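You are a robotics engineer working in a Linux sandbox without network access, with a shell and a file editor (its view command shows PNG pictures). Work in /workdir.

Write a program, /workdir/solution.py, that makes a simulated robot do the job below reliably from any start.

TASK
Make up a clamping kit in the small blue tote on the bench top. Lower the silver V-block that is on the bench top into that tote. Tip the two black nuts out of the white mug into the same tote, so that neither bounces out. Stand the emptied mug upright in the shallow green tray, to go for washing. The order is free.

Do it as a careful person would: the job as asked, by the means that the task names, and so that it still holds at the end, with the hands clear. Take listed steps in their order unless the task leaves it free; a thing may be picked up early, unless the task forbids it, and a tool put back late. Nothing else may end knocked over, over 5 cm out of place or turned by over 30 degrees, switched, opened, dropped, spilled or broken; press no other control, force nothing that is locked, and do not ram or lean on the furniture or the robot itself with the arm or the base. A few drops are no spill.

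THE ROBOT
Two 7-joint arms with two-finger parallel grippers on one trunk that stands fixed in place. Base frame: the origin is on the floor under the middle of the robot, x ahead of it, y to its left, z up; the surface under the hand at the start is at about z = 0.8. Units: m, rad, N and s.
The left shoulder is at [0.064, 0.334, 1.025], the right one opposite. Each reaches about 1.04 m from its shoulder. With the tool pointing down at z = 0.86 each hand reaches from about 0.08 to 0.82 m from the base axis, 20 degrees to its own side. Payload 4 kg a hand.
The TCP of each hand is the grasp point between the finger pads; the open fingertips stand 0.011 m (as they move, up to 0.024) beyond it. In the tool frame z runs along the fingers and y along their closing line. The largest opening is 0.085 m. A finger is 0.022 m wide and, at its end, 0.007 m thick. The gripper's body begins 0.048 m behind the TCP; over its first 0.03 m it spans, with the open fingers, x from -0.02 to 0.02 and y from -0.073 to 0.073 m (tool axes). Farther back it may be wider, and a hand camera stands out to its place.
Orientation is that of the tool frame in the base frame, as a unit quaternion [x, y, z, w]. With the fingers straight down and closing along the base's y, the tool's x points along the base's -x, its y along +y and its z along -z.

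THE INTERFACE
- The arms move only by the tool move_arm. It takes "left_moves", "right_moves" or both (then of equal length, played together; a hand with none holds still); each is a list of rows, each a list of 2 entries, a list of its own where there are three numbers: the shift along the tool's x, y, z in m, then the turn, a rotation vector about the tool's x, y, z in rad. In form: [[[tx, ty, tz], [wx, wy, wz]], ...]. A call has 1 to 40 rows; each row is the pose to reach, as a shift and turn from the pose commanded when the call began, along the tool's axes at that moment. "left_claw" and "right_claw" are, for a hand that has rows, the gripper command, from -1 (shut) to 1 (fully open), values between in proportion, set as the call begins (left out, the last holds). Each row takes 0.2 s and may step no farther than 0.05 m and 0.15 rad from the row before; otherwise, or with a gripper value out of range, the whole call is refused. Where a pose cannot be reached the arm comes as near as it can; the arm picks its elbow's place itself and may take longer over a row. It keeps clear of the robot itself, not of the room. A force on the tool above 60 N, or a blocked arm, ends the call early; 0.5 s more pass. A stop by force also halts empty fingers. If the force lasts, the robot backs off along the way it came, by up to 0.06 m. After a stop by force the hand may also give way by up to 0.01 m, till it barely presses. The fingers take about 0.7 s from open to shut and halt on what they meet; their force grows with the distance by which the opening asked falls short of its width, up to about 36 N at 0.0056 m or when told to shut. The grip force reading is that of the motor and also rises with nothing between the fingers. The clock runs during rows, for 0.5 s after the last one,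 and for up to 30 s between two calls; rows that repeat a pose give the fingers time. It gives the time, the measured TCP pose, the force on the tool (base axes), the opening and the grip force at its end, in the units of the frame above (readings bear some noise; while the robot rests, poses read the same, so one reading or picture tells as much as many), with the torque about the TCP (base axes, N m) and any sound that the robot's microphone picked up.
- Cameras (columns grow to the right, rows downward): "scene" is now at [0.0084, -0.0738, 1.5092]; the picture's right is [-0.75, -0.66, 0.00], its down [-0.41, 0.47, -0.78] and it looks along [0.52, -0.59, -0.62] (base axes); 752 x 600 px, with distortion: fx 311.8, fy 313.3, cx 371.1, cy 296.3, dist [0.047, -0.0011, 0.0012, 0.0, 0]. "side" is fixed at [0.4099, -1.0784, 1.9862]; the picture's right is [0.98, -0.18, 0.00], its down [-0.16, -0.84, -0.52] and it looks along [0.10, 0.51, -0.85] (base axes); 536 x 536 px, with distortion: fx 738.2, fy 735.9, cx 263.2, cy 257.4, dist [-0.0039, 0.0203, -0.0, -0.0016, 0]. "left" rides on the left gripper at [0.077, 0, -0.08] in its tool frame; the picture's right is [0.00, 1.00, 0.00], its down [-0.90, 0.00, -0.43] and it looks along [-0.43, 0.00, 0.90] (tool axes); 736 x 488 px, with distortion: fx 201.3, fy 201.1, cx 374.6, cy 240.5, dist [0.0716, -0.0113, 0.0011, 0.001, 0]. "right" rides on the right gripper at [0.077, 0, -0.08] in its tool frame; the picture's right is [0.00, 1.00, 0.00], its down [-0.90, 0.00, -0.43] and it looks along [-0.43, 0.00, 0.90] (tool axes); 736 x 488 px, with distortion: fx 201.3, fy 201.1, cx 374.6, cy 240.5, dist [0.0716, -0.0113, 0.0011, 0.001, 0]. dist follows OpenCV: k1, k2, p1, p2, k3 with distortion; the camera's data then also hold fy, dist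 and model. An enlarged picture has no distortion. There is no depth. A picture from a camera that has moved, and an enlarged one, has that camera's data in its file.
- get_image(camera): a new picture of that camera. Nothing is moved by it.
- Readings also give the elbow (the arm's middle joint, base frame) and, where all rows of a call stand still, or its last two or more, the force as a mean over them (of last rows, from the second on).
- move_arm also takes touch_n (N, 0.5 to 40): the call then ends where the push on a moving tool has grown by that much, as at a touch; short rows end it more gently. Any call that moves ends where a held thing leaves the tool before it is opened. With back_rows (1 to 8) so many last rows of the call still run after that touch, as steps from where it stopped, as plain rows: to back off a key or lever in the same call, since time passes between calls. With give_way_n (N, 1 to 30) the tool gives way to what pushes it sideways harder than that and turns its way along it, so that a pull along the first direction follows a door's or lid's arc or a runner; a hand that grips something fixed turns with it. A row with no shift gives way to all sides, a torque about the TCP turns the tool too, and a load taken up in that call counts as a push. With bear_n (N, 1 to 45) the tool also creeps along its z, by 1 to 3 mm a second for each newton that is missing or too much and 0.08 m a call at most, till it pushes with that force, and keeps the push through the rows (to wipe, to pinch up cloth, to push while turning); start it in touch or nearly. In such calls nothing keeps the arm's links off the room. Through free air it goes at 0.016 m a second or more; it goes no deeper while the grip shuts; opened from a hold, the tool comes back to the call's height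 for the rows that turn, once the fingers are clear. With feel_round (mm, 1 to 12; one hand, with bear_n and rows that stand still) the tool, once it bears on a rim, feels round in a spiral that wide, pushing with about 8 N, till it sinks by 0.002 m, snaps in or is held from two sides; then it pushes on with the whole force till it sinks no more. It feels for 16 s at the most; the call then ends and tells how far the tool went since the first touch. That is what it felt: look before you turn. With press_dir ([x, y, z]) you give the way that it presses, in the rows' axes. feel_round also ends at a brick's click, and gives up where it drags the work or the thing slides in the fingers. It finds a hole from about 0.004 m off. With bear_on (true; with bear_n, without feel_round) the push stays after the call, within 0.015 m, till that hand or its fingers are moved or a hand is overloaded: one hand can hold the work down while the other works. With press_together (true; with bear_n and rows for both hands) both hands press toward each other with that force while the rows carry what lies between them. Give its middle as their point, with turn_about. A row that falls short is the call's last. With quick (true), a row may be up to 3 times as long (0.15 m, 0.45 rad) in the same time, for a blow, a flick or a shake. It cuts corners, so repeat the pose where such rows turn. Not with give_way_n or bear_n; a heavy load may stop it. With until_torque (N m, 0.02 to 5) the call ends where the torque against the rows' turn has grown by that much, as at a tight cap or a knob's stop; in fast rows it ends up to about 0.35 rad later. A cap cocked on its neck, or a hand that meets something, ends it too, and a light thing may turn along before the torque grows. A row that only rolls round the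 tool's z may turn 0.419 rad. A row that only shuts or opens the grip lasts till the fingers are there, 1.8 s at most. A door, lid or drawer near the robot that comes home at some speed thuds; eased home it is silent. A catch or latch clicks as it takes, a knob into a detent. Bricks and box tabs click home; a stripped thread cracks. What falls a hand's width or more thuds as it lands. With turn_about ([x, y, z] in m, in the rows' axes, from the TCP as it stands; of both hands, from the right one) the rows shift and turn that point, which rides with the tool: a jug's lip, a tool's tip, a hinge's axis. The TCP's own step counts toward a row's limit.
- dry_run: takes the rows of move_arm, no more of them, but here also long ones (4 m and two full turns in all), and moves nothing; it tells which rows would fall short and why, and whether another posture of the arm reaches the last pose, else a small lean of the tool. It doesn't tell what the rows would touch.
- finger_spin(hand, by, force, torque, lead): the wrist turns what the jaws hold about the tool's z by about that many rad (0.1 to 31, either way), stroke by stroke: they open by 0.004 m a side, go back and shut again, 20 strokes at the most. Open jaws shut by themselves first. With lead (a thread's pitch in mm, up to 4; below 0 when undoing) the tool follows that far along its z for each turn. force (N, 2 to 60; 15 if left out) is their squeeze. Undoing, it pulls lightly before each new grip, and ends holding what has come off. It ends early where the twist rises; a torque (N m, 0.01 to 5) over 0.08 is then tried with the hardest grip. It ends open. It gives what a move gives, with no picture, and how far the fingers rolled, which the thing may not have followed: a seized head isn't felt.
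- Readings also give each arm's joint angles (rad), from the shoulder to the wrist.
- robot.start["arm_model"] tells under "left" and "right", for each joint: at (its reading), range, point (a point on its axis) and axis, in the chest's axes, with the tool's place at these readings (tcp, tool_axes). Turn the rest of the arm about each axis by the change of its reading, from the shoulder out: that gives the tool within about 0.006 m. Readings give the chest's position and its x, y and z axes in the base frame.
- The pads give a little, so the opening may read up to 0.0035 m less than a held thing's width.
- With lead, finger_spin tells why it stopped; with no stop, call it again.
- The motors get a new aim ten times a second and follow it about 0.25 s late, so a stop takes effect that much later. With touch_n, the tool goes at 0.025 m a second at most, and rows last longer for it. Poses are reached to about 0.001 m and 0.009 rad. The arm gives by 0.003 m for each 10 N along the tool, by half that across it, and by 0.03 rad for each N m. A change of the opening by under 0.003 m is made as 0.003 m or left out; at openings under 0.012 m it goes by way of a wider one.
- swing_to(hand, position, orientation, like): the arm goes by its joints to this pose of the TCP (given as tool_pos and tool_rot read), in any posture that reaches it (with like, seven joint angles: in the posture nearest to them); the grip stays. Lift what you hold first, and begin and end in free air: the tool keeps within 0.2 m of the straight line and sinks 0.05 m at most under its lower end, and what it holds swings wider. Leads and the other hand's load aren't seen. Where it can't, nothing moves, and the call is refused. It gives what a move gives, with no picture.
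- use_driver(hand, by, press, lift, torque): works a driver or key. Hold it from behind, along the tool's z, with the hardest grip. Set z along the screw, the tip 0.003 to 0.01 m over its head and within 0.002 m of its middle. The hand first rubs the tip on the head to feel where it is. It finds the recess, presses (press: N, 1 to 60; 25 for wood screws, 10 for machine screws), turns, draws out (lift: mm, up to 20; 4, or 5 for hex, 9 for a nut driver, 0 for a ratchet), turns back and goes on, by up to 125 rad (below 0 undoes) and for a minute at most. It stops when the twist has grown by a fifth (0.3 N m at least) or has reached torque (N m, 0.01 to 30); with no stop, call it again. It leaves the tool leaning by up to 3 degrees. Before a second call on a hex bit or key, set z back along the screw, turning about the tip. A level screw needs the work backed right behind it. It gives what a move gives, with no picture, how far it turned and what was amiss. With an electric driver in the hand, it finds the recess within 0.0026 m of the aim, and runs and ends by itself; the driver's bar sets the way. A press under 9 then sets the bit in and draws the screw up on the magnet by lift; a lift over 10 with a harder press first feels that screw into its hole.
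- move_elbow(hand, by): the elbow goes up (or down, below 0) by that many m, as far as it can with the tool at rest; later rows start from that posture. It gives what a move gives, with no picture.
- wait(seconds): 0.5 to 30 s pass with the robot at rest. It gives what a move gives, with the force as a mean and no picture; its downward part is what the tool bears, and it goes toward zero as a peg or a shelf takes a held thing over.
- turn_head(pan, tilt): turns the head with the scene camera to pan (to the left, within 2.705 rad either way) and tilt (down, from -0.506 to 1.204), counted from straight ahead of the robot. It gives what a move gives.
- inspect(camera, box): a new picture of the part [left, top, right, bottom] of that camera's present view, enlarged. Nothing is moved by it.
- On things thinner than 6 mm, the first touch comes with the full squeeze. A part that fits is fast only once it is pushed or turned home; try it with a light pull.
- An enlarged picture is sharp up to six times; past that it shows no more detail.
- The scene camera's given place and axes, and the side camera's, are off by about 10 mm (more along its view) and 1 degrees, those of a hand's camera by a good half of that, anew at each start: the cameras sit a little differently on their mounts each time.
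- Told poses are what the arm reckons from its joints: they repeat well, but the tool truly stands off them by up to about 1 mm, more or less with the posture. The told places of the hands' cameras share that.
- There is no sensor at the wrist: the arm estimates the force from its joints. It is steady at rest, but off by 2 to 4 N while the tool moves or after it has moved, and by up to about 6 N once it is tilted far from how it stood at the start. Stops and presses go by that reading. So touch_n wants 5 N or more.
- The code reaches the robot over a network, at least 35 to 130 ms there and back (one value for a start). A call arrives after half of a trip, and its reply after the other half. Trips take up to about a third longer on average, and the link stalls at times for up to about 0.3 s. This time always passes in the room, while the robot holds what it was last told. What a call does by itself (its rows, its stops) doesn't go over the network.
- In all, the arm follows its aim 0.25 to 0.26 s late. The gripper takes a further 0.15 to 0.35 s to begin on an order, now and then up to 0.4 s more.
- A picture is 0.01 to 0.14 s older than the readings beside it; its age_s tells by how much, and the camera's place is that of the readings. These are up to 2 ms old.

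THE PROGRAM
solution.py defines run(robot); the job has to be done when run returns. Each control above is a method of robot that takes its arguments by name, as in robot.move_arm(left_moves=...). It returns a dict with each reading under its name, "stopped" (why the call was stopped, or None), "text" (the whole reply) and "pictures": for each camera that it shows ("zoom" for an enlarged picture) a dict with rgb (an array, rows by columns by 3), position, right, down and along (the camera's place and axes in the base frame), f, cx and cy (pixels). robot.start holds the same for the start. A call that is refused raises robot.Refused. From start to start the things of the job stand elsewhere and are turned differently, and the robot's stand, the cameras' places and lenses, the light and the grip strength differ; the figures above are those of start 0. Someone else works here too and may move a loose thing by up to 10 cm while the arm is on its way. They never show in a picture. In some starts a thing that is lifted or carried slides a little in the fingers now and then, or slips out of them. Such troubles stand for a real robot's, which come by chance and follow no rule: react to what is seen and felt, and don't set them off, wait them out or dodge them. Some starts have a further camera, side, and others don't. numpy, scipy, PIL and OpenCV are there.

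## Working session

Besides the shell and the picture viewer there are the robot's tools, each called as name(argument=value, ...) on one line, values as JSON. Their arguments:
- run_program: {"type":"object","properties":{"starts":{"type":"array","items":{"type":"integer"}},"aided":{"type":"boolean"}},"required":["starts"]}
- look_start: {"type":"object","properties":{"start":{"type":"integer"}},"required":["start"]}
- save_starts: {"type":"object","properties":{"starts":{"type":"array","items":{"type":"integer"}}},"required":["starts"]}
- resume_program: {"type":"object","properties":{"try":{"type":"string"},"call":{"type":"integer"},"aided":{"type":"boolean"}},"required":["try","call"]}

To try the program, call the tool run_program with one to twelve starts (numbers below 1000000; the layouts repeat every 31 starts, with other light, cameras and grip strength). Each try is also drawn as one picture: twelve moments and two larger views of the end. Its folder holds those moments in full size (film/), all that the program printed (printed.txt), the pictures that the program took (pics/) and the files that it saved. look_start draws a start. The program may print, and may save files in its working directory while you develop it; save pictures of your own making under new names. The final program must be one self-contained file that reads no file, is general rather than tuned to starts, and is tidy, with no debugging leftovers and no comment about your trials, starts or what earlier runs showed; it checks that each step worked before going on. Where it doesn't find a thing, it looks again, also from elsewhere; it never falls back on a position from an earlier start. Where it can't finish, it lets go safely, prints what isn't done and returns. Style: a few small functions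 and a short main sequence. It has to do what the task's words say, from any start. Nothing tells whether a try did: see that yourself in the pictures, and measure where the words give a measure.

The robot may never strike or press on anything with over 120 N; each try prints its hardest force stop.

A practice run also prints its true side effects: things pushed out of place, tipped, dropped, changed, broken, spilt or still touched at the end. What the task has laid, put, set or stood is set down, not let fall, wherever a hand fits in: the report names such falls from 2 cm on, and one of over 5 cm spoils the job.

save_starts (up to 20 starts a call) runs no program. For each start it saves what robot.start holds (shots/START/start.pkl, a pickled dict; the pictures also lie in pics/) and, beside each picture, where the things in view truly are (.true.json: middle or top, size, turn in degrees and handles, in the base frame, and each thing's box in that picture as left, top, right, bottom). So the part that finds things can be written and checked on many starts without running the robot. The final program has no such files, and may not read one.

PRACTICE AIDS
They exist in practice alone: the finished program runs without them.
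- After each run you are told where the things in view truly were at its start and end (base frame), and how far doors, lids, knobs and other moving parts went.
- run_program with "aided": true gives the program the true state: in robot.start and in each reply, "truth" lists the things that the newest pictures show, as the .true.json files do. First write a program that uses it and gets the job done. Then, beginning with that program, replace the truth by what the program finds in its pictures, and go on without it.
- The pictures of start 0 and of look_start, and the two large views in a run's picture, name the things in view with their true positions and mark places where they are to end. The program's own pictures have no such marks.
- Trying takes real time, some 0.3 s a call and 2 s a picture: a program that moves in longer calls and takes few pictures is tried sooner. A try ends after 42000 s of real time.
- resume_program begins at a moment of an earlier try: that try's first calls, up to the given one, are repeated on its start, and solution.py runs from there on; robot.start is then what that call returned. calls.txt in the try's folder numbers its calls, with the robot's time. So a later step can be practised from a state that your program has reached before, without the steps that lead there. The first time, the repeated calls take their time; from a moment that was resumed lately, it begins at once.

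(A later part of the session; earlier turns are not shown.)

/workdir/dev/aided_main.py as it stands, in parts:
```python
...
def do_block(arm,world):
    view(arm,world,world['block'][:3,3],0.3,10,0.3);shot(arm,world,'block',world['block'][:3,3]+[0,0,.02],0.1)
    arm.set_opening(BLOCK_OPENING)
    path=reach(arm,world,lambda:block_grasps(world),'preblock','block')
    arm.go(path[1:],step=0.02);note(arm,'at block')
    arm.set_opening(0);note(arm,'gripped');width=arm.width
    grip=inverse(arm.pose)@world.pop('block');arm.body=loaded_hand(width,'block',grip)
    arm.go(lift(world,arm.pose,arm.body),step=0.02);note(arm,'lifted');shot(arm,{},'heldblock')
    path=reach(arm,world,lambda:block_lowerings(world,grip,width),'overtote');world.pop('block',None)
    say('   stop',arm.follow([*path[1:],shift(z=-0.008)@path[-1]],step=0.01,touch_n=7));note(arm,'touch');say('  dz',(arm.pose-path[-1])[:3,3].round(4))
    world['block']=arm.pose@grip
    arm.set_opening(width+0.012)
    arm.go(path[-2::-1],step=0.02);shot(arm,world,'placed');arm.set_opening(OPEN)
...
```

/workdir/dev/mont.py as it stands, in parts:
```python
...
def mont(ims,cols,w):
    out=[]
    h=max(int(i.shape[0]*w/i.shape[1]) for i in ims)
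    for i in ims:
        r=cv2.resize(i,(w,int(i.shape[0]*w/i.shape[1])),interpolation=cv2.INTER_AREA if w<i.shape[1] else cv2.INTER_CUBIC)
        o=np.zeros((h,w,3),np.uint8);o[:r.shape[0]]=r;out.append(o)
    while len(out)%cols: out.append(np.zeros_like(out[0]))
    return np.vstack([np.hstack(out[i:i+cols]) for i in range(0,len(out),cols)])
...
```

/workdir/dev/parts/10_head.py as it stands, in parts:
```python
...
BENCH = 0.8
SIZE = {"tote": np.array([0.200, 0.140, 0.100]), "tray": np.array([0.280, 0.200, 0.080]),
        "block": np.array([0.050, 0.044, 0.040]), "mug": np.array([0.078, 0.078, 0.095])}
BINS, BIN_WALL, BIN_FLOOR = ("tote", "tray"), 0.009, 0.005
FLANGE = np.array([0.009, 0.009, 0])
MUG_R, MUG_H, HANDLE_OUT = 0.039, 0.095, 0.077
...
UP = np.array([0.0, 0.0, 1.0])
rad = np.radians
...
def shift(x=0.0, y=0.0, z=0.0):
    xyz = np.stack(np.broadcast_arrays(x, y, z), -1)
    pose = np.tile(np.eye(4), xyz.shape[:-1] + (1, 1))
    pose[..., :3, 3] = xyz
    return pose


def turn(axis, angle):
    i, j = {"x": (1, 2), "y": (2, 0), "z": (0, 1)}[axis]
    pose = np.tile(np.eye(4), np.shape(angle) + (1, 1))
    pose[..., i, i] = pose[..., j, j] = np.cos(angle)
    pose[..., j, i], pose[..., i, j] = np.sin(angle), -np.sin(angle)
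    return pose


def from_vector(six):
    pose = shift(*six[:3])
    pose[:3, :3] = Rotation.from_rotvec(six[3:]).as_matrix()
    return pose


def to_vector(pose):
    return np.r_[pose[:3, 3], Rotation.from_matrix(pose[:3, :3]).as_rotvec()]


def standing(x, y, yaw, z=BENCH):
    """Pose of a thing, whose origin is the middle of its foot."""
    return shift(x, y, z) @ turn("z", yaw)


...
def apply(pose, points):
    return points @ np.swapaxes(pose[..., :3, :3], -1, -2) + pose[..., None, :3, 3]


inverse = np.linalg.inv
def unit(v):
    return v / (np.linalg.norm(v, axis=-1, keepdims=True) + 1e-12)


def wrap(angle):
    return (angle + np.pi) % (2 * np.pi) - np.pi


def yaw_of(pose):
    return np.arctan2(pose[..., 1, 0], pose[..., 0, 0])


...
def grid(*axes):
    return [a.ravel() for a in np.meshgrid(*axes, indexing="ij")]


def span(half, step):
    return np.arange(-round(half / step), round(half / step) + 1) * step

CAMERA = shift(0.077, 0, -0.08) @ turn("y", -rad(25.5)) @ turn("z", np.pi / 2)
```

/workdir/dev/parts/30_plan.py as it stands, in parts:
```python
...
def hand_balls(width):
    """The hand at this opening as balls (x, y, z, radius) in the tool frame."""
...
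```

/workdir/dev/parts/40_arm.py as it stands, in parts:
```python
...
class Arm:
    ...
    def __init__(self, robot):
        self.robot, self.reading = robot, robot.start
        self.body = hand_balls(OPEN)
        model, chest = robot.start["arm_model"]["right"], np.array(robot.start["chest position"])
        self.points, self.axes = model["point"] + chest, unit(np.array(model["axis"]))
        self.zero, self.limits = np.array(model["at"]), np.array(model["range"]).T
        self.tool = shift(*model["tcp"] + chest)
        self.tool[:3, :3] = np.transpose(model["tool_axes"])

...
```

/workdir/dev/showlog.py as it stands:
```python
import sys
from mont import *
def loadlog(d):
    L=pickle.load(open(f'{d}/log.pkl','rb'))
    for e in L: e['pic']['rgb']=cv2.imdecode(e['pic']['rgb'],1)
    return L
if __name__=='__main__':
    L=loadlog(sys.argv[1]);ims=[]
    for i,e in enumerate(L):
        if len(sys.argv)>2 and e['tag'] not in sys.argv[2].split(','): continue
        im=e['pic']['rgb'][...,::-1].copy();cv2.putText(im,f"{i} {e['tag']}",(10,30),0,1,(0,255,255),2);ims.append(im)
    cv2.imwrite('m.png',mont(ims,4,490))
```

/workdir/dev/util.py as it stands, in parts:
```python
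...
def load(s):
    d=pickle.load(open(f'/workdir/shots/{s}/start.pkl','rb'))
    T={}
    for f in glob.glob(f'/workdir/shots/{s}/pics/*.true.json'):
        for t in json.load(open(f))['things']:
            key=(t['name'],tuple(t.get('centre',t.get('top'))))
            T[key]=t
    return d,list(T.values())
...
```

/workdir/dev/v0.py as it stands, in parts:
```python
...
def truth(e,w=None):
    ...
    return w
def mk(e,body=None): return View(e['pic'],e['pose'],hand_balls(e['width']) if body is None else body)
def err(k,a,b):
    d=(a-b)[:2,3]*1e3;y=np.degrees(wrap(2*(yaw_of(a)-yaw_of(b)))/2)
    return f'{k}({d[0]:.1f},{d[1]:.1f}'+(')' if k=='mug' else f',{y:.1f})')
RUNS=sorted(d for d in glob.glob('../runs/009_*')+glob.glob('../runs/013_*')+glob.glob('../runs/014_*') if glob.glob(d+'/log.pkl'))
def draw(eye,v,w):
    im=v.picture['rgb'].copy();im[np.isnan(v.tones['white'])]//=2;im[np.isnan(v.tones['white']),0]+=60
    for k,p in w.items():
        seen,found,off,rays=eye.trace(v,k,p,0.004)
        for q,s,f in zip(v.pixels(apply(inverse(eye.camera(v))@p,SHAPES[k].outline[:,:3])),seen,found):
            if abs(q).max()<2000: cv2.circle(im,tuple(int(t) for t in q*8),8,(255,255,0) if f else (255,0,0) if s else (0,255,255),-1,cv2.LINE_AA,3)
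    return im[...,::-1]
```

View /workdir/dev/m.png

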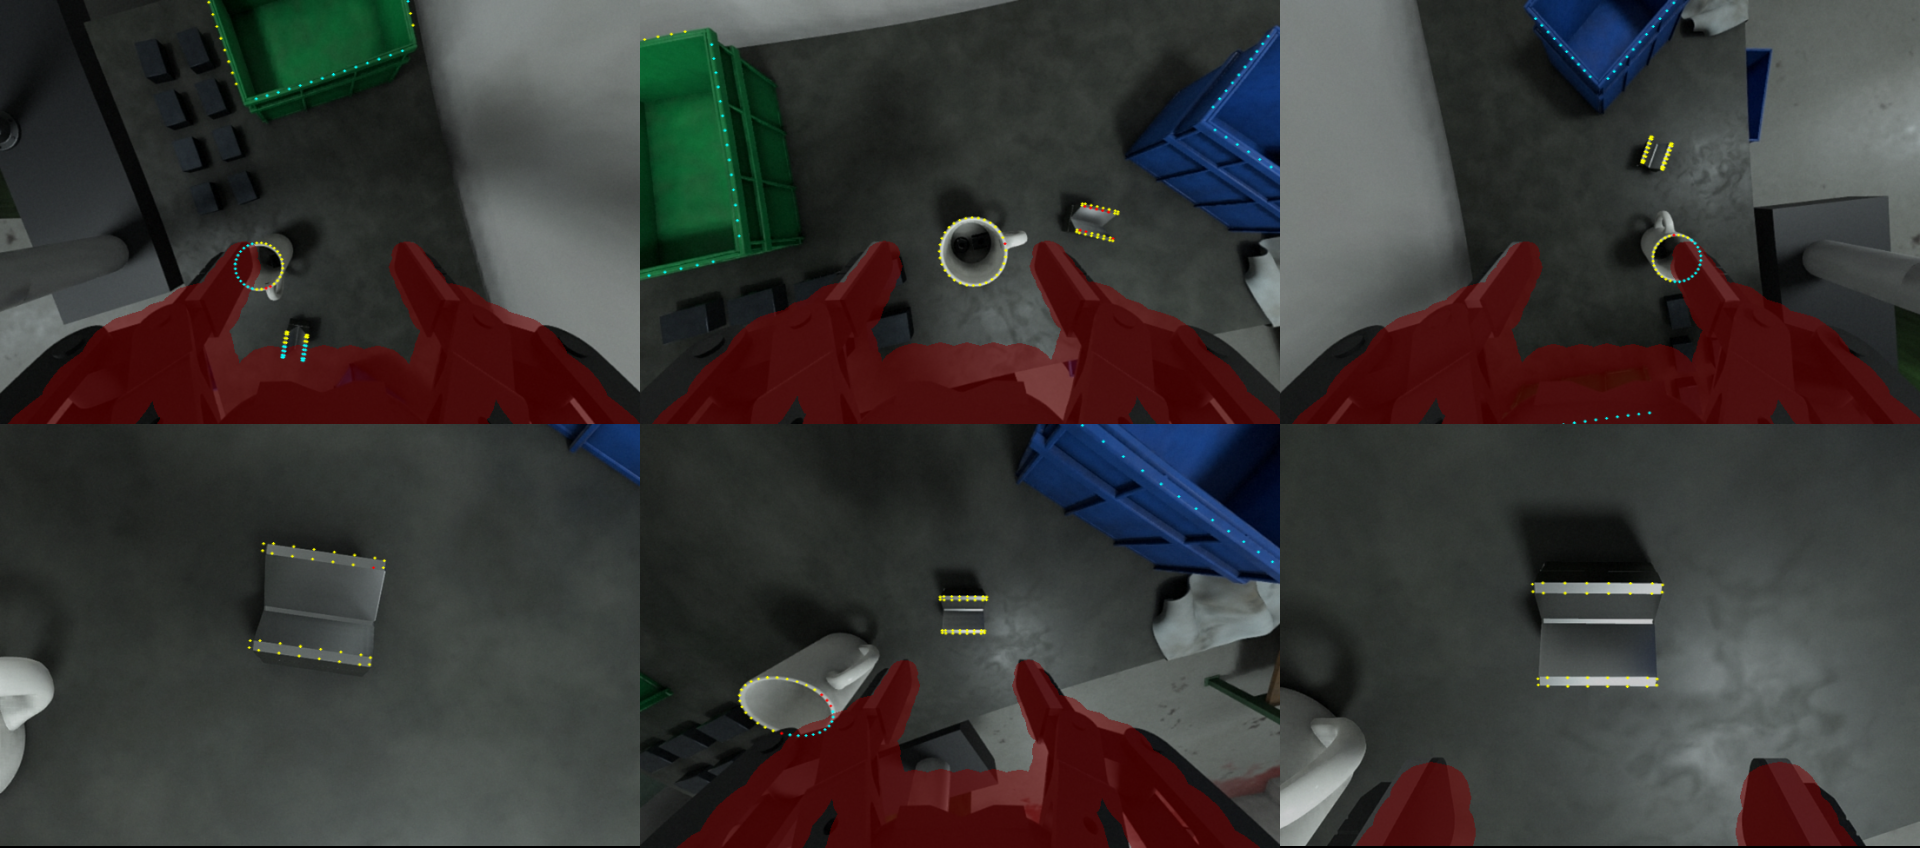

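```bash
cd /workdir/dev && python - <<'EOF'
from v0 import *
ims=[]
for d in('013_start20','013_start30'):
    L=loadlog('../runs/'+d)
    ims+=[e['pic']['rgb'][...,::-1] for e in L[:4]]
cv2.imwrite('m.png',mont(ims,4,490))
EOF
```

```text
(no output)
```

View /workdir/dev/m.png

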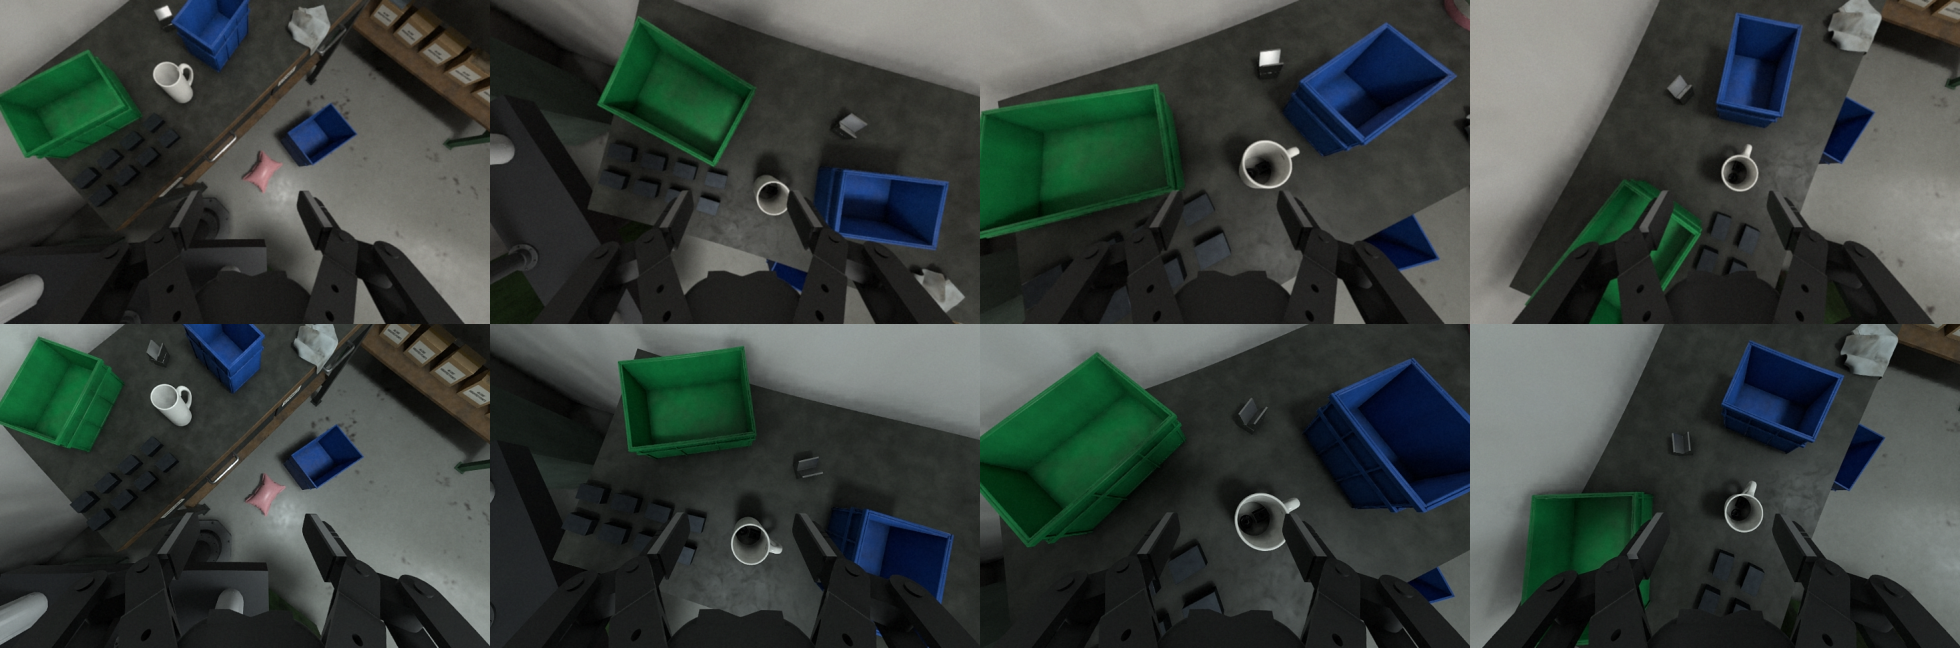

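```bash
cd /workdir/dev && cat > parts/20_see.py <<'EOF'

# ---------------------------------------------------------------- seeing

def border(length, width, height, counts, x=0.0, y=0.0):
    """Rows of point and outward normal round a level rectangle; counts are those of a long and a short side."""
    along, across = np.linspace(-0.42, 0.42, counts[0]) * length, np.linspace(-0.3, 0.3, counts[1]) * width
    return np.array([[x + t, y + side * width / 2, height, 0, side, 0] for side in (-1, 1) for t in along]
                    + [[x + side * length / 2, y + t, height, side, 0, 0] for side in (-1, 1) for t in across])


def circle(radius, height, count):
    angles = np.arange(count) * 2 * np.pi / count
    normals = np.c_[np.cos(angles), np.sin(angles), 0 * angles]
    return np.c_[radius * normals + height * UP, normals]


def blue(colours):
    return colours[..., 2] - colours[..., :2].max(-1)


def green(colours):
    return colours[..., 1] - colours[..., ::2].max(-1)


def white(colours):
    return colours.min(-1)


# Across a thing's outline, outward, the logarithm of a tone falls by the contrast. Its edge is rounded by the radius.
Shape = namedtuple("Shape", "outline tone contrast radius cell turns")
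HALF_TURN = rad(np.arange(0, 180, 6))
SHAPES = {
    "tote": Shape(border(*SIZE["tote"] + FLANGE, (14, 10)), blue, 0.2, 0, 0.007, HALF_TURN),
    "tray": Shape(border(*SIZE["tray"] + FLANGE, (14, 10)), green, 0.2, 0, 0.007, HALF_TURN),
    "wall": Shape(np.array([[0, y, 0, -1, 0, 0] for y in span(0.5, 0.025)]), white, 0.3, 0, 0.01, rad(span(66, 3))),
    "mug": Shape(circle(MUG_R, MUG_H - 0.002, 36), white, 0.2, 0.002, 0.002, [0.0]),
    "handle": Shape(border(0.026, 0.013, 0.077, (6, 0), x=0.06), white, 0.3, 0, 0.002, rad(span(180, 4))),
    "block": Shape(np.vstack([border(0.05, 0.004, 0.04, (6, 2), y=y) for y in (-0.02, 0.02)]), white, 0.15, 0, 0.002,
                   HALF_TURN),
}
GLOBE = unit(np.transpose(grid(*[span(1, 0.5)] * 3)))


class View:
    """A picture of the hand camera, without the part that some balls (in the camera's frame) hide."""

    def __init__(self, picture, blind):
        self.lens, self.told = picture, np.eye(4)
        self.told[:3] = np.transpose([picture[key] for key in ("right", "down", "along", "position")])
        hidden = np.zeros(picture["rgb"].shape[:2], np.uint8)
        for *centre, radius in blind[blind[:, 2] > blind[:, 3] + 0.012]:
            rim = self.pixels(centre + radius * GLOBE).clip(-3000, 3000)
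            cv2.fillConvexPoly(hidden, cv2.convexHull(rim.astype(np.int32)), 1)
        self.colours = cv2.GaussianBlur(picture["rgb"].astype(np.float32), (0, 0), 0.6) + 12
        self.colours[hidden > 0] = np.nan

    def pixels(self, points):
        """Places in the picture of points in the camera's frame."""
        lens, depth = self.lens, points[..., 2].clip(1e-3)
        k1, k2, p1, p2, k3 = lens.get("dist", np.zeros(5))
        x, y = points[..., 0] / depth, points[..., 1] / depth
        r2 = np.minimum(x * x + y * y, 5)
        bend = 1 + r2 * (k1 + r2 * (k2 + r2 * k3)) + 2 * (p1 * y + p2 * x).clip(-0.02, 0.02)
        return np.stack([lens["cx"] + lens["f"] * (x * bend + p2 * r2),
                         lens["cy"] + lens.get("fy", lens["f"]) * (y * bend + p1 * r2)], -1)

    def sample(self, points):
        """Colours at a table of points in the camera's frame; NaN where they are hidden or out of view."""
        places = self.pixels(points).clip(-9, 9999).astype(np.float32)
        return cv2.remap(self.colours, places, None, cv2.INTER_LINEAR, borderValue=[np.nan] * 3)


def misses(shape, rows, rays, camera):
    """How far rays pass outside of these rows of an outline; camera is the camera's pose in the thing's frame."""
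    origin, rays = camera[:3, 3] - rows[:, :3], rays @ camera[:3, :3].T
    start, outward = (origin * rows[:, 3:]).sum(1) + shape.radius, (rays * rows[:, 3:]).sum(1)
    return (origin[:, 2] * outward - start * rays[:, 2]) / np.hypot(outward, rays[:, 2]) - shape.radius


class Eye:
    """Finds things by their outlines, and learns how the camera truly sits on the hand."""

    def __init__(self):
        self.mount = np.eye(4)

    def view(self, picture, body):
        centres = apply(inverse(CAMERA @ self.mount), body[:, :3])
        return View(picture, np.c_[centres, body[:, 3] + 0.002])

    def relative(self, view, pose):
        return inverse(view.told @ self.mount) @ pose

    def scan(self, views, name, middle, half):
        """Score and pose of the best match for a thing's outline in a square about a point at the height of its foot."""
        outline, tone, contrast, _, cell, turns = SHAPES[name]
        count, pad = 2 * round(half / cell) + 1, round(np.hypot(*outline[:, :2].T).max() / cell) + 3
        steps = span((count // 2 + pad) * cell, cell)
        plane = np.dstack(np.meshgrid(steps, steps, 0, indexing="ij")) + middle
        heights = [outline[0, 2], 0] if name in BINS else [outline[0, 2]]
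        maps = [np.min([tone(np.log(view.sample(apply(self.relative(view, shift(z=z)), plane)))) for z in heights], 0)
                for view in views]
        matches = []
        for yaw in turns:
            pairs = [apply(turn("z", yaw), outline[:, :3] / cell + d * outline[:, 3:])[:, :2] for d in (-1, 1.5)]
            total = 0
            for tones in maps:
                score = np.zeros((count, count), np.float32)
                for i, j, k, m in np.hstack(pairs).round().astype(int) + pad:
                    fall = tones[i:i + count, j:j + count] - tones[k:k + count, m:m + count]
                    score += np.fmin(np.fmax(fall, 0), 2 * contrast)
                total += (score / (2 * contrast * len(outline))) ** 3
            i, j = np.unravel_index(total.argmax(), total.shape)
            matches.append((total[i, j] ** (1 / 3), shift(*plane[i + pad, j + pad]) @ turn("z", yaw)))
        return max(matches, key=lambda match: match[0])

    def trace(self, view, name, pose, reach):
        """Look across a thing's outline for edges; gives the rows in sight, those with an edge, and rays to the edges."""
        shape, relative = SHAPES[name], self.relative(view, pose)
        points, normals = shape.outline[:, :3], shape.outline[:, 3:]
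        pixel = np.median(apply(relative, points)[:, 2]) / view.lens["f"]
        step = max(pixel / 3, reach / 30)
        offsets = span(reach + 4 * step, step)
        colours = view.sample(apply(relative, points[:, None] + offsets[:, None] * normals[:, None]))
        seen = np.isfinite(colours).all((1, 2))
        if name in BINS:
            seen &= ((inverse(relative)[:3, 3] - points) * normals).sum(1) < 0
        tones = np.nan_to_num([shape.tone(np.log(colours)), shape.tone(colours)])
        ratio, fall = tones[..., :-8] - tones[..., 8:]
        fall *= abs(np.arange(fall.shape[1]) - ratio.argmax(1)[:, None]) < 7
        weight = (fall - 0.7 * fall.max(1, keepdims=True)).clip(1e-9)
        edges = points + (weight @ offsets[4:-4] / weight.sum(1))[:, None] * normals
        return seen, seen & (ratio.max(1) > shape.contrast), apply(relative, edges)

    def fit(self, views, poses, reaches, freedom=np.eye(6)[[0, 1, 5]], calibrate=False):
        """Move the outlines of things, and if asked the camera's mount, onto the edges seen.

        The rows of freedom are the shifts and turns that a thing can make.
        """
        def unpack(x):
            moves = x[:3 * len(poses)].reshape(-1, 3) @ freedom
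            return ({name: pose @ from_vector(move) for (name, pose), move in zip(poses.items(), moves)},
                    from_vector(x[-6:]) if calibrate else self.mount)

        def errors(x):
            places, mount = unpack(x)
            return np.concatenate([x * prior] + [misses(SHAPES[name], rows, rays, inverse(places[name]) @ told @ mount)
                                                 for name, told, rows, rays in edges])

        prior = np.array([0.03, 0.03, 0.002] * len(poses) + [0.15, 0.15, 0.05, 0.08, 0.08, 0.08] * calibrate)
        x = np.zeros(len(prior))
        for reach in reaches:
            edges = []
            for view, (name, pose) in itertools.product(views, unpack(x)[0].items()):
                _, found, rays = self.trace(view, name, pose, reach)
                edges.append((name, view.told, SHAPES[name].outline[found], rays[found]))
            x = least_squares(errors, x, loss="cauchy", f_scale=reach / 5, x_scale=0.01).x
            self.mount = unpack(x)[1]
        self.last = errors(x)
        return unpack(x)[0]

    def support(self, view, name, pose):
        """Shares of a thing's outline that are in sight, and that lie on an edge."""
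        shape = SHAPES[name]
        slack = shape.cell / 2 + 0.0005
        seen, found, rays = self.trace(view, name, pose, 2 * slack)
        near = abs(misses(shape, shape.outline, rays, inverse(self.relative(view, pose)))) < slack
        return seen.mean(), (found & near).mean()
EOF
sed -i 's/^FLANGE = .*/FLANGE = np.array([0.012, 0.012, -0.002])/' parts/10_head.py
python - <<'EOF'
s=open('v0.py').read()
s=s.replace("def mk(e,body=None): return View(e['pic'],e['pose'],hand_balls(e['width']) if body is None else body)","def mk(e,eye,body=None): return eye.view(e['pic'],hand_balls(e['width']) if body is None else body)")
a=s.index('def draw')
s=s[:a]+'''def draw(eye,v,w,reach=0.003):
    im=v.lens['rgb'].copy();h=np.isnan(v.colours[...,0]);im[h]//=2;im[h,0]+=40
    for k,p in w.items():
        seen,found,rays=eye.trace(v,k,p,reach)
        for q,s,f in zip(v.pixels(apply(eye.relative(v,p),SHAPES[k].outline[:,:3])),seen,found):
            if abs(q).max()<2000: cv2.circle(im,tuple(int(t) for t in q*8),10,(255,255,0) if f else (255,0,0) if s else (0,255,255),-1,cv2.LINE_AA,3)
    return im[...,::-1]
MOUNTS=pickle.load(open('mounts.pkl','rb'))
'''
open('v0.py','w').write(s)
EOF
cat > v3.py <<'EOF'
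from v0 import *
import scipy.sparse as sp
E=[];M=[];names=['tote','tray','mug','block']
def res1(m,ed,sh=np.zeros(16)):
    o=[]
    for _,told,k,p,rows,rays in ed:
        g=sh[4*names.index(k):][:4];rows=rows.copy();rows[:,2]+=g[2];rows[:,:3]+=rows[:,3:]*((rows[:,3:5]**2@g[:2]) if k!='mug' else g[0]+0*rows[:,0])[:,None]
        o.append(misses(SHAPES[k]._replace(radius=SHAPES[k].radius+(g[3] if k=='mug' else 0)),rows,rays,inverse(p)@told@from_vector(m)))
    return np.concatenate(o)
for r,d in enumerate(RUNS):
    L=loadlog(d);T={};eye=Eye();m=MOUNTS[d];use=[]
    for e in L:
        truth(e,T)
        if e['tag'] in('home','survey','block','preblock','preblockz','mug','premug','final','placed'): use.append((e,dict(T)))
    for reach in(.012,.006,.004,.003):
        ed=[];eye.mount=from_vector(m)
        for (e,T),k in itertools.product(use,names):
            if k not in T or k=='block' and (reach>.007 or e['pic']['f']<300): continue
            seen,f,rays=eye.trace(mk(e,eye),k,T[k],reach if k!='block' else .0025);ed.append((r,mk(e,eye).told,k,T[k],SHAPES[k].outline[f],rays[f]))
        m=least_squares(res1,m,args=(ed,),loss='cauchy',f_scale=reach/4,x_scale=.01).x
    E.append(ed);M.append(m)
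n=[len(res1(m,ed)) for m,ed in zip(M,E)];S=sp.lil_matrix((sum(n),16+6*len(n)));S[:,:16]=1;a=0
for i,c in enumerate(n): S[a:a+c,16+6*i:22+6*i]=1;a+=c
f=lambda x:np.concatenate([res1(x[16+6*i:22+6*i],ed,x[:16]) for i,ed in enumerate(E)])
x=least_squares(f,np.r_[np.zeros(16),np.ravel(M)],jac_sparsity=S,loss='cauchy',f_scale=.0007,x_scale=.01,max_nfev=25).x
np.set_printoptions(precision=2);print(x[:16].reshape(4,4)*1e3);print(np.median(abs(f(x)))*1e3);np.set_printoptions(precision=1)
for d,m,ed in zip(RUNS,x[16:].reshape(-1,6),E): print(d[8:],m*1e3,'%.2f'%(np.median(abs(res1(m,ed,x[:16])))*1e3))
pickle.dump(dict(zip(RUNS,x[16:].reshape(-1,6))),open('mounts.pkl','wb'))
EOF
time python v3.py
```

```text
[[-0.93 -0.84  0.83  0.  ]
 [-0.7  -0.45  0.52  0.  ]
 [ 1.1   0.    1.25 -0.56]
 [-0.26  0.09 -0.69  0.  ]]
0.36687784801729517
009_start1 [  3.    3.6 -13.1   0.4  -1.1   5.8] 0.27
009_start10 [ 0.6  4.4 11.1 -4.1  3.5 -3.5] 0.31
009_start11 [ 3.2 -1.4  2.3  1.8 -4.7  2.1] 0.26
009_start2 [ 2.7 -1.   9.6 -7.9  3.8  1.1] 0.31
009_start3 [ 4.1 -3.4 -9.2 -1.2 -2.4 -4.2] 0.44
009_start5 [  0.2   0.8   7.9   8.9  19.8 -17.5] 0.83
009_start6 [  0.2   4.  -12.3   0.9  -5.    7.1] 0.35
009_start7 [ -2.6   3.2   9.7   1.4 -10.7   3.5] 0.29
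009_start8 [ 0.8 -1.5 -0.5 -5.  -2.7  7.3] 0.36
009_start9 [-2.5 -5.2 13.2  2.5  2.4 -3. ] 0.68
013_start20 [-1.7 -4.9 -7.4  2.   5.7  1.2] 0.43
013_start22 [  1.4  -0.3 -19.3  -3.1   6.1   0.2] 0.31
013_start30 [ -1.1  -0.6   4.6  -2.6 -12.6  -5.1] 0.39
013_start37 [-4.2  2.7  1.4  3.  10.6 -3.1] 0.36
013_start40 [-3.   5.1 -4.8  3.8  6.2  5.7] 0.32
013_start56 [-2.5 -3.   3.4 -8.5  9.9 -4.6] 0.44
014_start2 [ 3.2 -0.7  9.9 -7.   2.9  0.3] 0.28
014_start23 [  4.7  -0.2  -4.2  -4.5  -5.1 -12.4] 0.41
014_start37 [-4.3  3.   1.3  4.7 11.1 -3. ] 0.38
014_start56 [-2.9 -2.4  3.8 -6.3 11.2 -4.3] 0.51
real	1m8.761s
user	1m10.053s
sys	0m1.307s
```

```bash
cd /workdir/dev && sed -i 's/^FLANGE = .*/FLANGE = np.array([0.0105, 0.0105, -0.001])/' parts/10_head.py && sed -i 's/circle(MUG_R, MUG_H - 0.002, 36), white, 0.2, 0.002,/circle(MUG_R + 0.001, MUG_H - 0.001, 36), white, 0.2, 0.0015,/' parts/20_see.py && cat > v1.py <<'EOF'
from v0 import *
for d in RUNS[int(sys.argv[1])::2]:
    L=loadlog(d);t0=time.time();T={}
    for e in L[:4]: truth(e,T)
    eye=Eye();V=[mk(e,eye) for e in L[:4]];w={};o=d[8:].replace('_start','/')
    mid=np.array([0.7,-0.35,BENCH])
    for k in('tote','tray','mug','wall'):
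        s,w[k]=eye.scan(V if k!='mug' else V[:1],k,mid,0.65);o+=f' {k[:2]}{s:.2f}'
    w=eye.fit(V,w,(0.02,0.012,0.008,0.005,0.003),calibrate=True)
    V=[mk(e,eye) for e in L[:4]]
    s,w['block']=eye.scan(V,'block',w['mug'][:3,3],0.5);o+=f' bl{s:.2f}'
    s,h=eye.scan(V,'handle',w['mug'][:3,3],0);o+=f' ha{s:.2f}/{np.degrees(wrap(yaw_of(h)-yaw_of(T["mug"]))):.0f}'
    o+=' '+' '.join(err(k,w[k],T[k]) for k in('tote','tray','mug','block'))+' wall %.3f %.1f'%(w['wall'][:3,3]@w['wall'][:3,0],np.degrees(yaw_of(w['wall'])))+f' dm{(to_vector(eye.mount)-MOUNTS[d])*1e3}'+' t%.0f\n     '%(time.time()-t0)
    done=set()
    for e in L[4:]:
        truth(e,T)
        k={'block':'block','preblockz':'block','mug':'mug','premug':'mug'}.get(e['tag'])
        if k and e['tag'] not in done:
            done.add(e['tag']);v=mk(e,eye);s,p=eye.scan([v],k,T[k][:3,3],.12);p=eye.fit([v],{k:p},(0.004,0.002))[k]
            o+=f" {e['tag']} {s:.2f} {err(k,p,T[k])[len(k):]} {'%.2f/%.2f'%eye.support(v,k,p)[::-1]}"
    print(o,flush=True)
EOF
(python v1.py 0 > a.txt & python v1.py 1 > b.txt; wait); cat a.txt b.txt | sed 's/  */ /g'
```

```text
009/1 to1.06 tr1.05 mu0.80 wa1.24 bl1.03 ha1.25/-2 tote(-0.6,-0.2,-0.3) tray(-0.3,-1.2,-0.1) mug(-0.3,-1.4) block(-1.3,-0.4,88.0) wall 0.917 -0.0 dm[0.5 0.7 0.4 2.1 0.5 1.1] t3
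 block 0.84 (-0.5,-1.0,0.4) 0.88/1.00 preblockz 0.86 (-0.6,-0.8,0.6) 0.88/1.00 mug 0.97 (-0.8,-1.8) 0.94/1.00 premug 0.90 (0.2,-1.3) 0.89/1.00
009/11 to1.13 tr0.94 mu0.95 wa1.25 bl0.90 ha1.23/-2 tote(3.2,-0.0,-0.0) tray(1.0,0.2,-0.2) mug(1.7,-1.5) block(2.7,-2.5,4.0) wall 0.875 0.1 dm[ 0.4 3.4 1.7 15. -0.2 -1. ] t3
 block 0.92 (0.2,-0.4,0.1) 1.00/1.00 preblockz 0.90 (-0.0,0.2,0.1) 1.00/1.00 mug 0.95 (-0.4,-1.2) 0.92/1.00 premug 0.93 (0.4,0.3) 0.89/1.00
009/3 to1.05 tr0.88 mu0.95 wa1.12 bl0.82 ha1.31/-2 tote(-1.6,0.1,-0.7) tray(-0.2,-1.4,-0.3) mug(-1.2,-1.5) block(-3.2,-0.5,-1.0) wall 0.916 -0.1 dm[ 1.2 1.5 0.6 3.1 -0.3 1.7] t3
 block 0.96 (-1.3,-0.9,-0.4) 1.00/1.00 preblockz 0.99 (-1.0,0.0,-0.3) 1.00/1.00 mug 0.97 (-1.1,-1.8) 0.94/1.00 premug 0.91 (-1.5,-1.8) 0.92/1.00
009/6 to0.89 tr0.71 mu0.77 wa0.98 bl1.28 ha1.20/-2 tote(-1.3,-1.1,-0.0) tray(-0.4,0.2,0.5) mug(-0.9,-1.1) block(-0.9,0.9,-2.0) wall 0.916 -0.0 dm[-0. 0.7 -1.2 0.4 1.5 -0.8] t3
 block 0.98 (-0.6,-0.4,-0.2) 1.00/1.00 preblockz 0.98 (-0.3,-0.2,-0.2) 1.00/1.00 mug 0.97 (-1.1,-1.6) 0.94/1.00 premug 0.87 (-1.3,-0.8) 0.89/1.00
009/8 to0.98 tr1.05 mu0.97 wa1.26 bl1.34 ha1.46/-2 tote(-0.0,0.4,-0.2) tray(-0.1,0.5,-0.3) mug(-0.6,-1.2) block(-2.6,1.8,-3.0) wall 0.867 0.0 dm[ 1.4 0.4 -0.3 0.4 -2.5 -0.6] t3
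 block 0.95 (-0.8,-0.3,-0.5) 1.00/1.00 preblockz 0.97 (-0.6,-0.3,-0.5) 1.00/1.00 mug 0.96 (-0.7,-0.9) 0.92/1.00 premug 0.97 (-0.6,-0.7) 0.92/1.00
013/20 to1.07 tr1.03 mu0.75 wa1.14 bl1.06 ha1.14/1 tote(-1.3,-1.0,-0.4) tray(-0.1,-0.3,0.3) mug(-0.1,-1.8) block(-0.6,0.7,-3.0) wall 0.817 44.9 dm[ 1.7 1.3 -0.2 1.8 -1.1 1.1] t3
 block 0.78 (-0.5,-1.8,-0.1) 0.88/1.00 preblockz 0.81 (-1.3,-0.8,-0.1) 0.94/1.00 mug 0.95 (0.0,-2.1) 0.94/1.00 premug 0.87 (-0.2,-2.1) 0.86/1.00
013/30 to1.13 tr1.09 mu0.79 wa0.94 bl1.41 ha0.96/1 tote(-0.6,-1.2,-0.4) tray(0.7,-0.0,0.1) mug(0.6,-2.5) block(0.2,-2.1,-3.0) wall 0.817 44.9 dm[ 2.1 -0.2 -0.5 -0.8 -1.8 -0.2] t3
 block 0.85 (0.5,-1.6,-0.5) 0.91/1.00 preblockz 0.85 (0.6,-2.0,-0.5) 0.97/1.00 mug 0.96 (0.4,-2.5) 0.94/1.00 premug 0.89 (0.8,-3.1) 0.92/1.00
013/40 to1.05 tr1.10 mu0.87 wa0.93 bl0.83 ha1.28/-2 tote(-7.2,-4.4,0.0) tray(0.4,-0.1,-0.1) mug(-0.0,-1.1) block(-1.0,-0.1,7.0) wall 0.918 0.0 dm[ 0.7 0.3 -0.2 1.6 -1.1 -0.1] t3
 block 0.89 (-0.0,-0.2,0.2) 0.91/1.00 preblockz 0.83 (-0.6,-0.2,0.3) 0.84/1.00 mug 0.96 (-0.1,-1.0) 0.94/1.00 premug 0.93 (-0.2,-1.2) 0.89/1.00
014/2 to1.28 tr1.04 mu0.76 wa0.92 bl1.04 ha1.17/2 tote(0.3,1.2,0.0) tray(0.2,0.5,-0.1) mug(-0.1,-0.2) block(-2.1,0.8,-2.0) wall 0.918 -0.1 dm[-0.2 0. 0. 0.6 -0.8 0.8] t3
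 block 0.99 (-0.2,0.4,0.2) 1.00/1.00 preblockz 0.97 (0.3,0.4,0.2) 0.97/1.00 mug 0.97 (0.0,-0.5) 0.92/1.00 premug 0.97 (-0.3,-0.7) 0.92/1.00
014/37 to1.01 tr1.05 mu0.69 wa0.96 bl1.24 ha1.16/-2 tote(-0.9,3.5,-0.8) tray(2.4,-0.7,0.1) mug(-0.0,-0.4) block(-0.0,-0.4,-2.0) wall 0.922 -0.6 dm[ 1.1 0.6 0.3 0.9 -3.9 6.6] t3
 block 1.00 (-0.1,-0.5,-0.8) 1.00/1.00 preblockz 0.99 (-0.1,0.6,-0.7) 1.00/1.00 mug 0.95 (-0.1,-0.3) 0.92/1.00 premug 0.92 (-0.5,-0.2) 0.89/1.00
009/10 to1.02 tr1.03 mu0.91 wa1.15 bl1.26 ha1.37/-2 tote(0.4,-4.0,-0.3) tray(0.9,-0.8,0.2) mug(-0.1,-1.7) block(-0.1,-0.7,2.0) wall 0.868 0.0 dm[ 0.4 -1.3 -1.2 -1.9 1.8 0.4] t3
 block 0.87 (0.3,-1.5,-0.0) 0.97/1.00 preblockz 0.91 (1.3,-1.0,0.0) 1.00/1.00 mug 0.98 (0.8,-1.5) 0.94/1.00 premug 0.94 (0.0,-1.5) 0.86/1.00
009/2 to1.28 tr1.05 mu0.76 wa0.92 bl1.05 ha1.18/2 tote(0.3,1.2,0.1) tray(0.1,0.6,-0.1) mug(-0.2,-0.3) block(-2.2,0.7,-2.0) wall 0.918 -0.1 dm[ 0.4 0.3 0.4 1.5 -2. -0.2] t3
 block 0.99 (-0.4,0.0,0.2) 1.00/1.00 preblockz 0.99 (0.1,0.2,0.2) 1.00/1.00 mug 0.96 (-0.1,-0.7) 0.92/1.00 premug 0.97 (-0.4,-0.9) 0.92/1.00
009/5 to1.02 tr1.05 mu0.91 wa1.17 bl1.19 ha1.12/-2 tote(-3.5,0.7,-2.0) tray(10.8,-0.6,-1.8) mug(5.3,6.1) block(6.3,1.1,-2.0) wall 0.882 -1.1 dm[-8.3 -1.6 1.7 8.8 7. 24.3] t3
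 block 0.98 (2.8,6.4,-1.6) 0.97/1.00 preblockz 0.96 (6.4,6.5,-1.0) 0.88/1.00 mug 0.95 (4.0,3.2) 0.94/1.00 premug 0.89 (6.9,-2.8) 0.89/1.00
009/7 to1.12 tr1.14 mu0.61 wa1.09 bl0.97 ha1.01/-2 tote(-1.3,-0.5,0.0) tray(-1.9,-1.1,-0.4) mug(-1.0,-0.7) block(-2.0,0.3,1.0) wall 0.933 -0.9 dm[ 0.4 0.5 0. -0.5 1.1 -0.7] t3
 block 0.88 (-0.8,-0.0,-0.1) 0.97/1.00 preblockz 0.93 (-0.5,0.3,-0.1) 1.00/1.00 mug 0.97 (-0.8,-1.0) 0.92/1.00 premug 0.91 (-1.1,-1.2) 0.86/1.00
009/9 to1.08 tr1.31 mu0.75 wa0.91 bl0.86 ha1.39/-2 tote(-1.4,-0.4,-0.5) tray(0.2,-3.5,-0.6) mug(0.3,-2.5) block(-2.7,-5.5,1.0) wall 0.920 -0.4 dm[ 3.1 1.1 -0.2 2.7 -3.8 9.8] t3
 block 0.87 (-1.6,-3.0,-0.2) 0.88/1.00 preblockz 0.85 (-1.2,-1.8,-0.2) 0.88/1.00
013/22 to0.73 tr0.70 mu0.75 wa1.14 bl1.41 ha1.10/-2 tote(-0.1,-0.5,-0.1) tray(0.2,0.5,-0.3) mug(-0.4,-1.3) block(-1.4,0.7,-1.0) wall 0.956 -2.4 dm[ 0.7 -0. -0.6 -0.2 -0.5 0.1] t3
 block 0.95 (-0.4,-0.5,0.3) 1.00/1.00 preblockz 0.94 (-0.5,-0.5,0.4) 1.00/1.00 mug 0.96 (0.1,-1.7) 0.94/1.00 premug 0.87 (-0.4,-1.7) 0.86/1.00
013/37 to1.00 tr1.04 mu0.68 wa0.96 bl1.28 ha1.12/-2 tote(0.5,3.0,-0.5) tray(1.9,0.3,0.3) mug(0.2,-0.4) block(0.2,1.6,-2.0) wall 0.920 -0.3 dm[ 0.9 0.8 0.4 2.7 -3. 2.9] t3
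 block 0.99 (0.0,-0.4,-0.5) 1.00/1.00 preblockz 0.99 (-0.4,0.5,-0.5) 1.00/1.00 mug 0.95 (-0.2,-0.2) 0.92/1.00 premug 0.88 (-0.2,-0.5) 0.83/1.00
013/56 to1.32 tr1.23 mu0.97 wa1.12 bl1.19 ha1.19/-2 tote(-1.7,-1.2,-0.6) tray(-0.6,-1.3,-0.1) mug(-1.7,-1.1) block(-1.7,-2.1,2.0) wall 0.917 -0.2 dm[ 1.8 1.2 -0.4 1. -1.1 0.3] t3
 block 0.95 (-2.0,-1.2,0.1) 1.00/1.00 preblockz 0.94 (-1.3,-1.2,0.0) 1.00/1.00 mug 0.95 (-1.0,-2.3) 0.92/1.00 premug 0.93 (-0.8,-1.1) 0.92/1.00
014/23 to0.90 tr1.25 mu0.97 wa1.23 bl0.76 ha1.45/-2 tote(-1.7,0.7,-0.2) tray(-1.0,-0.2,-0.4) mug(-1.4,-0.5) block(-31.4,327.5,-36.0) wall 0.916 -0.2 dm[ 1.2 1.2 0. 0.7 -1.6 1.3] t3
 block 1.00 (-1.7,0.1,-0.0) 1.00/1.00 preblockz 0.84 (-1.0,0.1,-0.0) 0.81/1.00 mug 0.97 (-1.6,-0.9) 0.94/1.00
014/56 to1.32 tr1.24 mu0.97 wa1.12 bl1.20 ha1.17/-2 tote(-1.7,-1.4,-0.6) tray(-0.9,-1.4,-0.0) mug(-1.7,-1.1) block(-1.7,-2.1,2.0) wall 0.917 -0.1 dm[ 1.7 0.8 -0.7 -0.5 -1. 0.6] t3
 block 0.99 (-2.5,-1.7,-0.0) 1.00/1.00 preblockz 0.95 (-1.3,-1.2,-0.0) 1.00/1.00 mug 0.96 (-1.3,-2.1) 0.92/1.00 premug 0.96 (-0.4,-1.0) 0.92/1.00
```

```bash
cd /workdir/dev && python - <<'EOF'
from v0 import *
ims=[]
for d in('009_start5','013_start40','013_start22','014_start23'):
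    d='../runs/'+d;L=loadlog(d);T={}
    for e in L[:4]: truth(e,T)
    T['wall']=standing(0.917,-0.35,0)
    eye=Eye();eye.mount=from_vector(MOUNTS[d])
    ims+=[draw(eye,mk(e,eye),T,0.006) for e in L[:4]]
    print(d,[ (round(e['pic']['age_s'],2),(np.abs(mk(e,eye).told-e['pose']@CAMERA).max()*1e3).round(1)) for e in L[:4]])
cv2.imwrite('m.png',mont(ims,4,500))
EOF
head -5 ../runs/009_start5/calls.txt | cut -c1-200; ls ../runs/009_start5
```

```text
../runs/009_start5 [(0.02, np.float64(1.9)), (0.04, np.float64(2.6)), (0.04, np.float64(1.6)), (0.04, np.float64(1.8))]
../runs/013_start40 [(0.04, np.float64(2.2)), (0.02, np.float64(3.5)), (0.05, np.float64(3.2)), (0.03, np.float64(2.4))]
../runs/013_start22 [(0.02, np.float64(5.3)), (0.02, np.float64(5.4)), (0.02, np.float64(5.3)), (0.02, np.float64(5.2))]
../runs/014_start23 [(0.04, np.float64(1.0)), (0.03, np.float64(2.6)), (0.03, np.float64(2.1)), (0.04, np.float64(1.0))]
1 7.1 s swing_to
2 16.4 s swing_to
3 16.5 s get_image
4 16.6 s dry_run
5 19.4 s move_arm
calls.txt
film
film.png
log.pkl
out.txt
pics
printed.txt
solution.py
```

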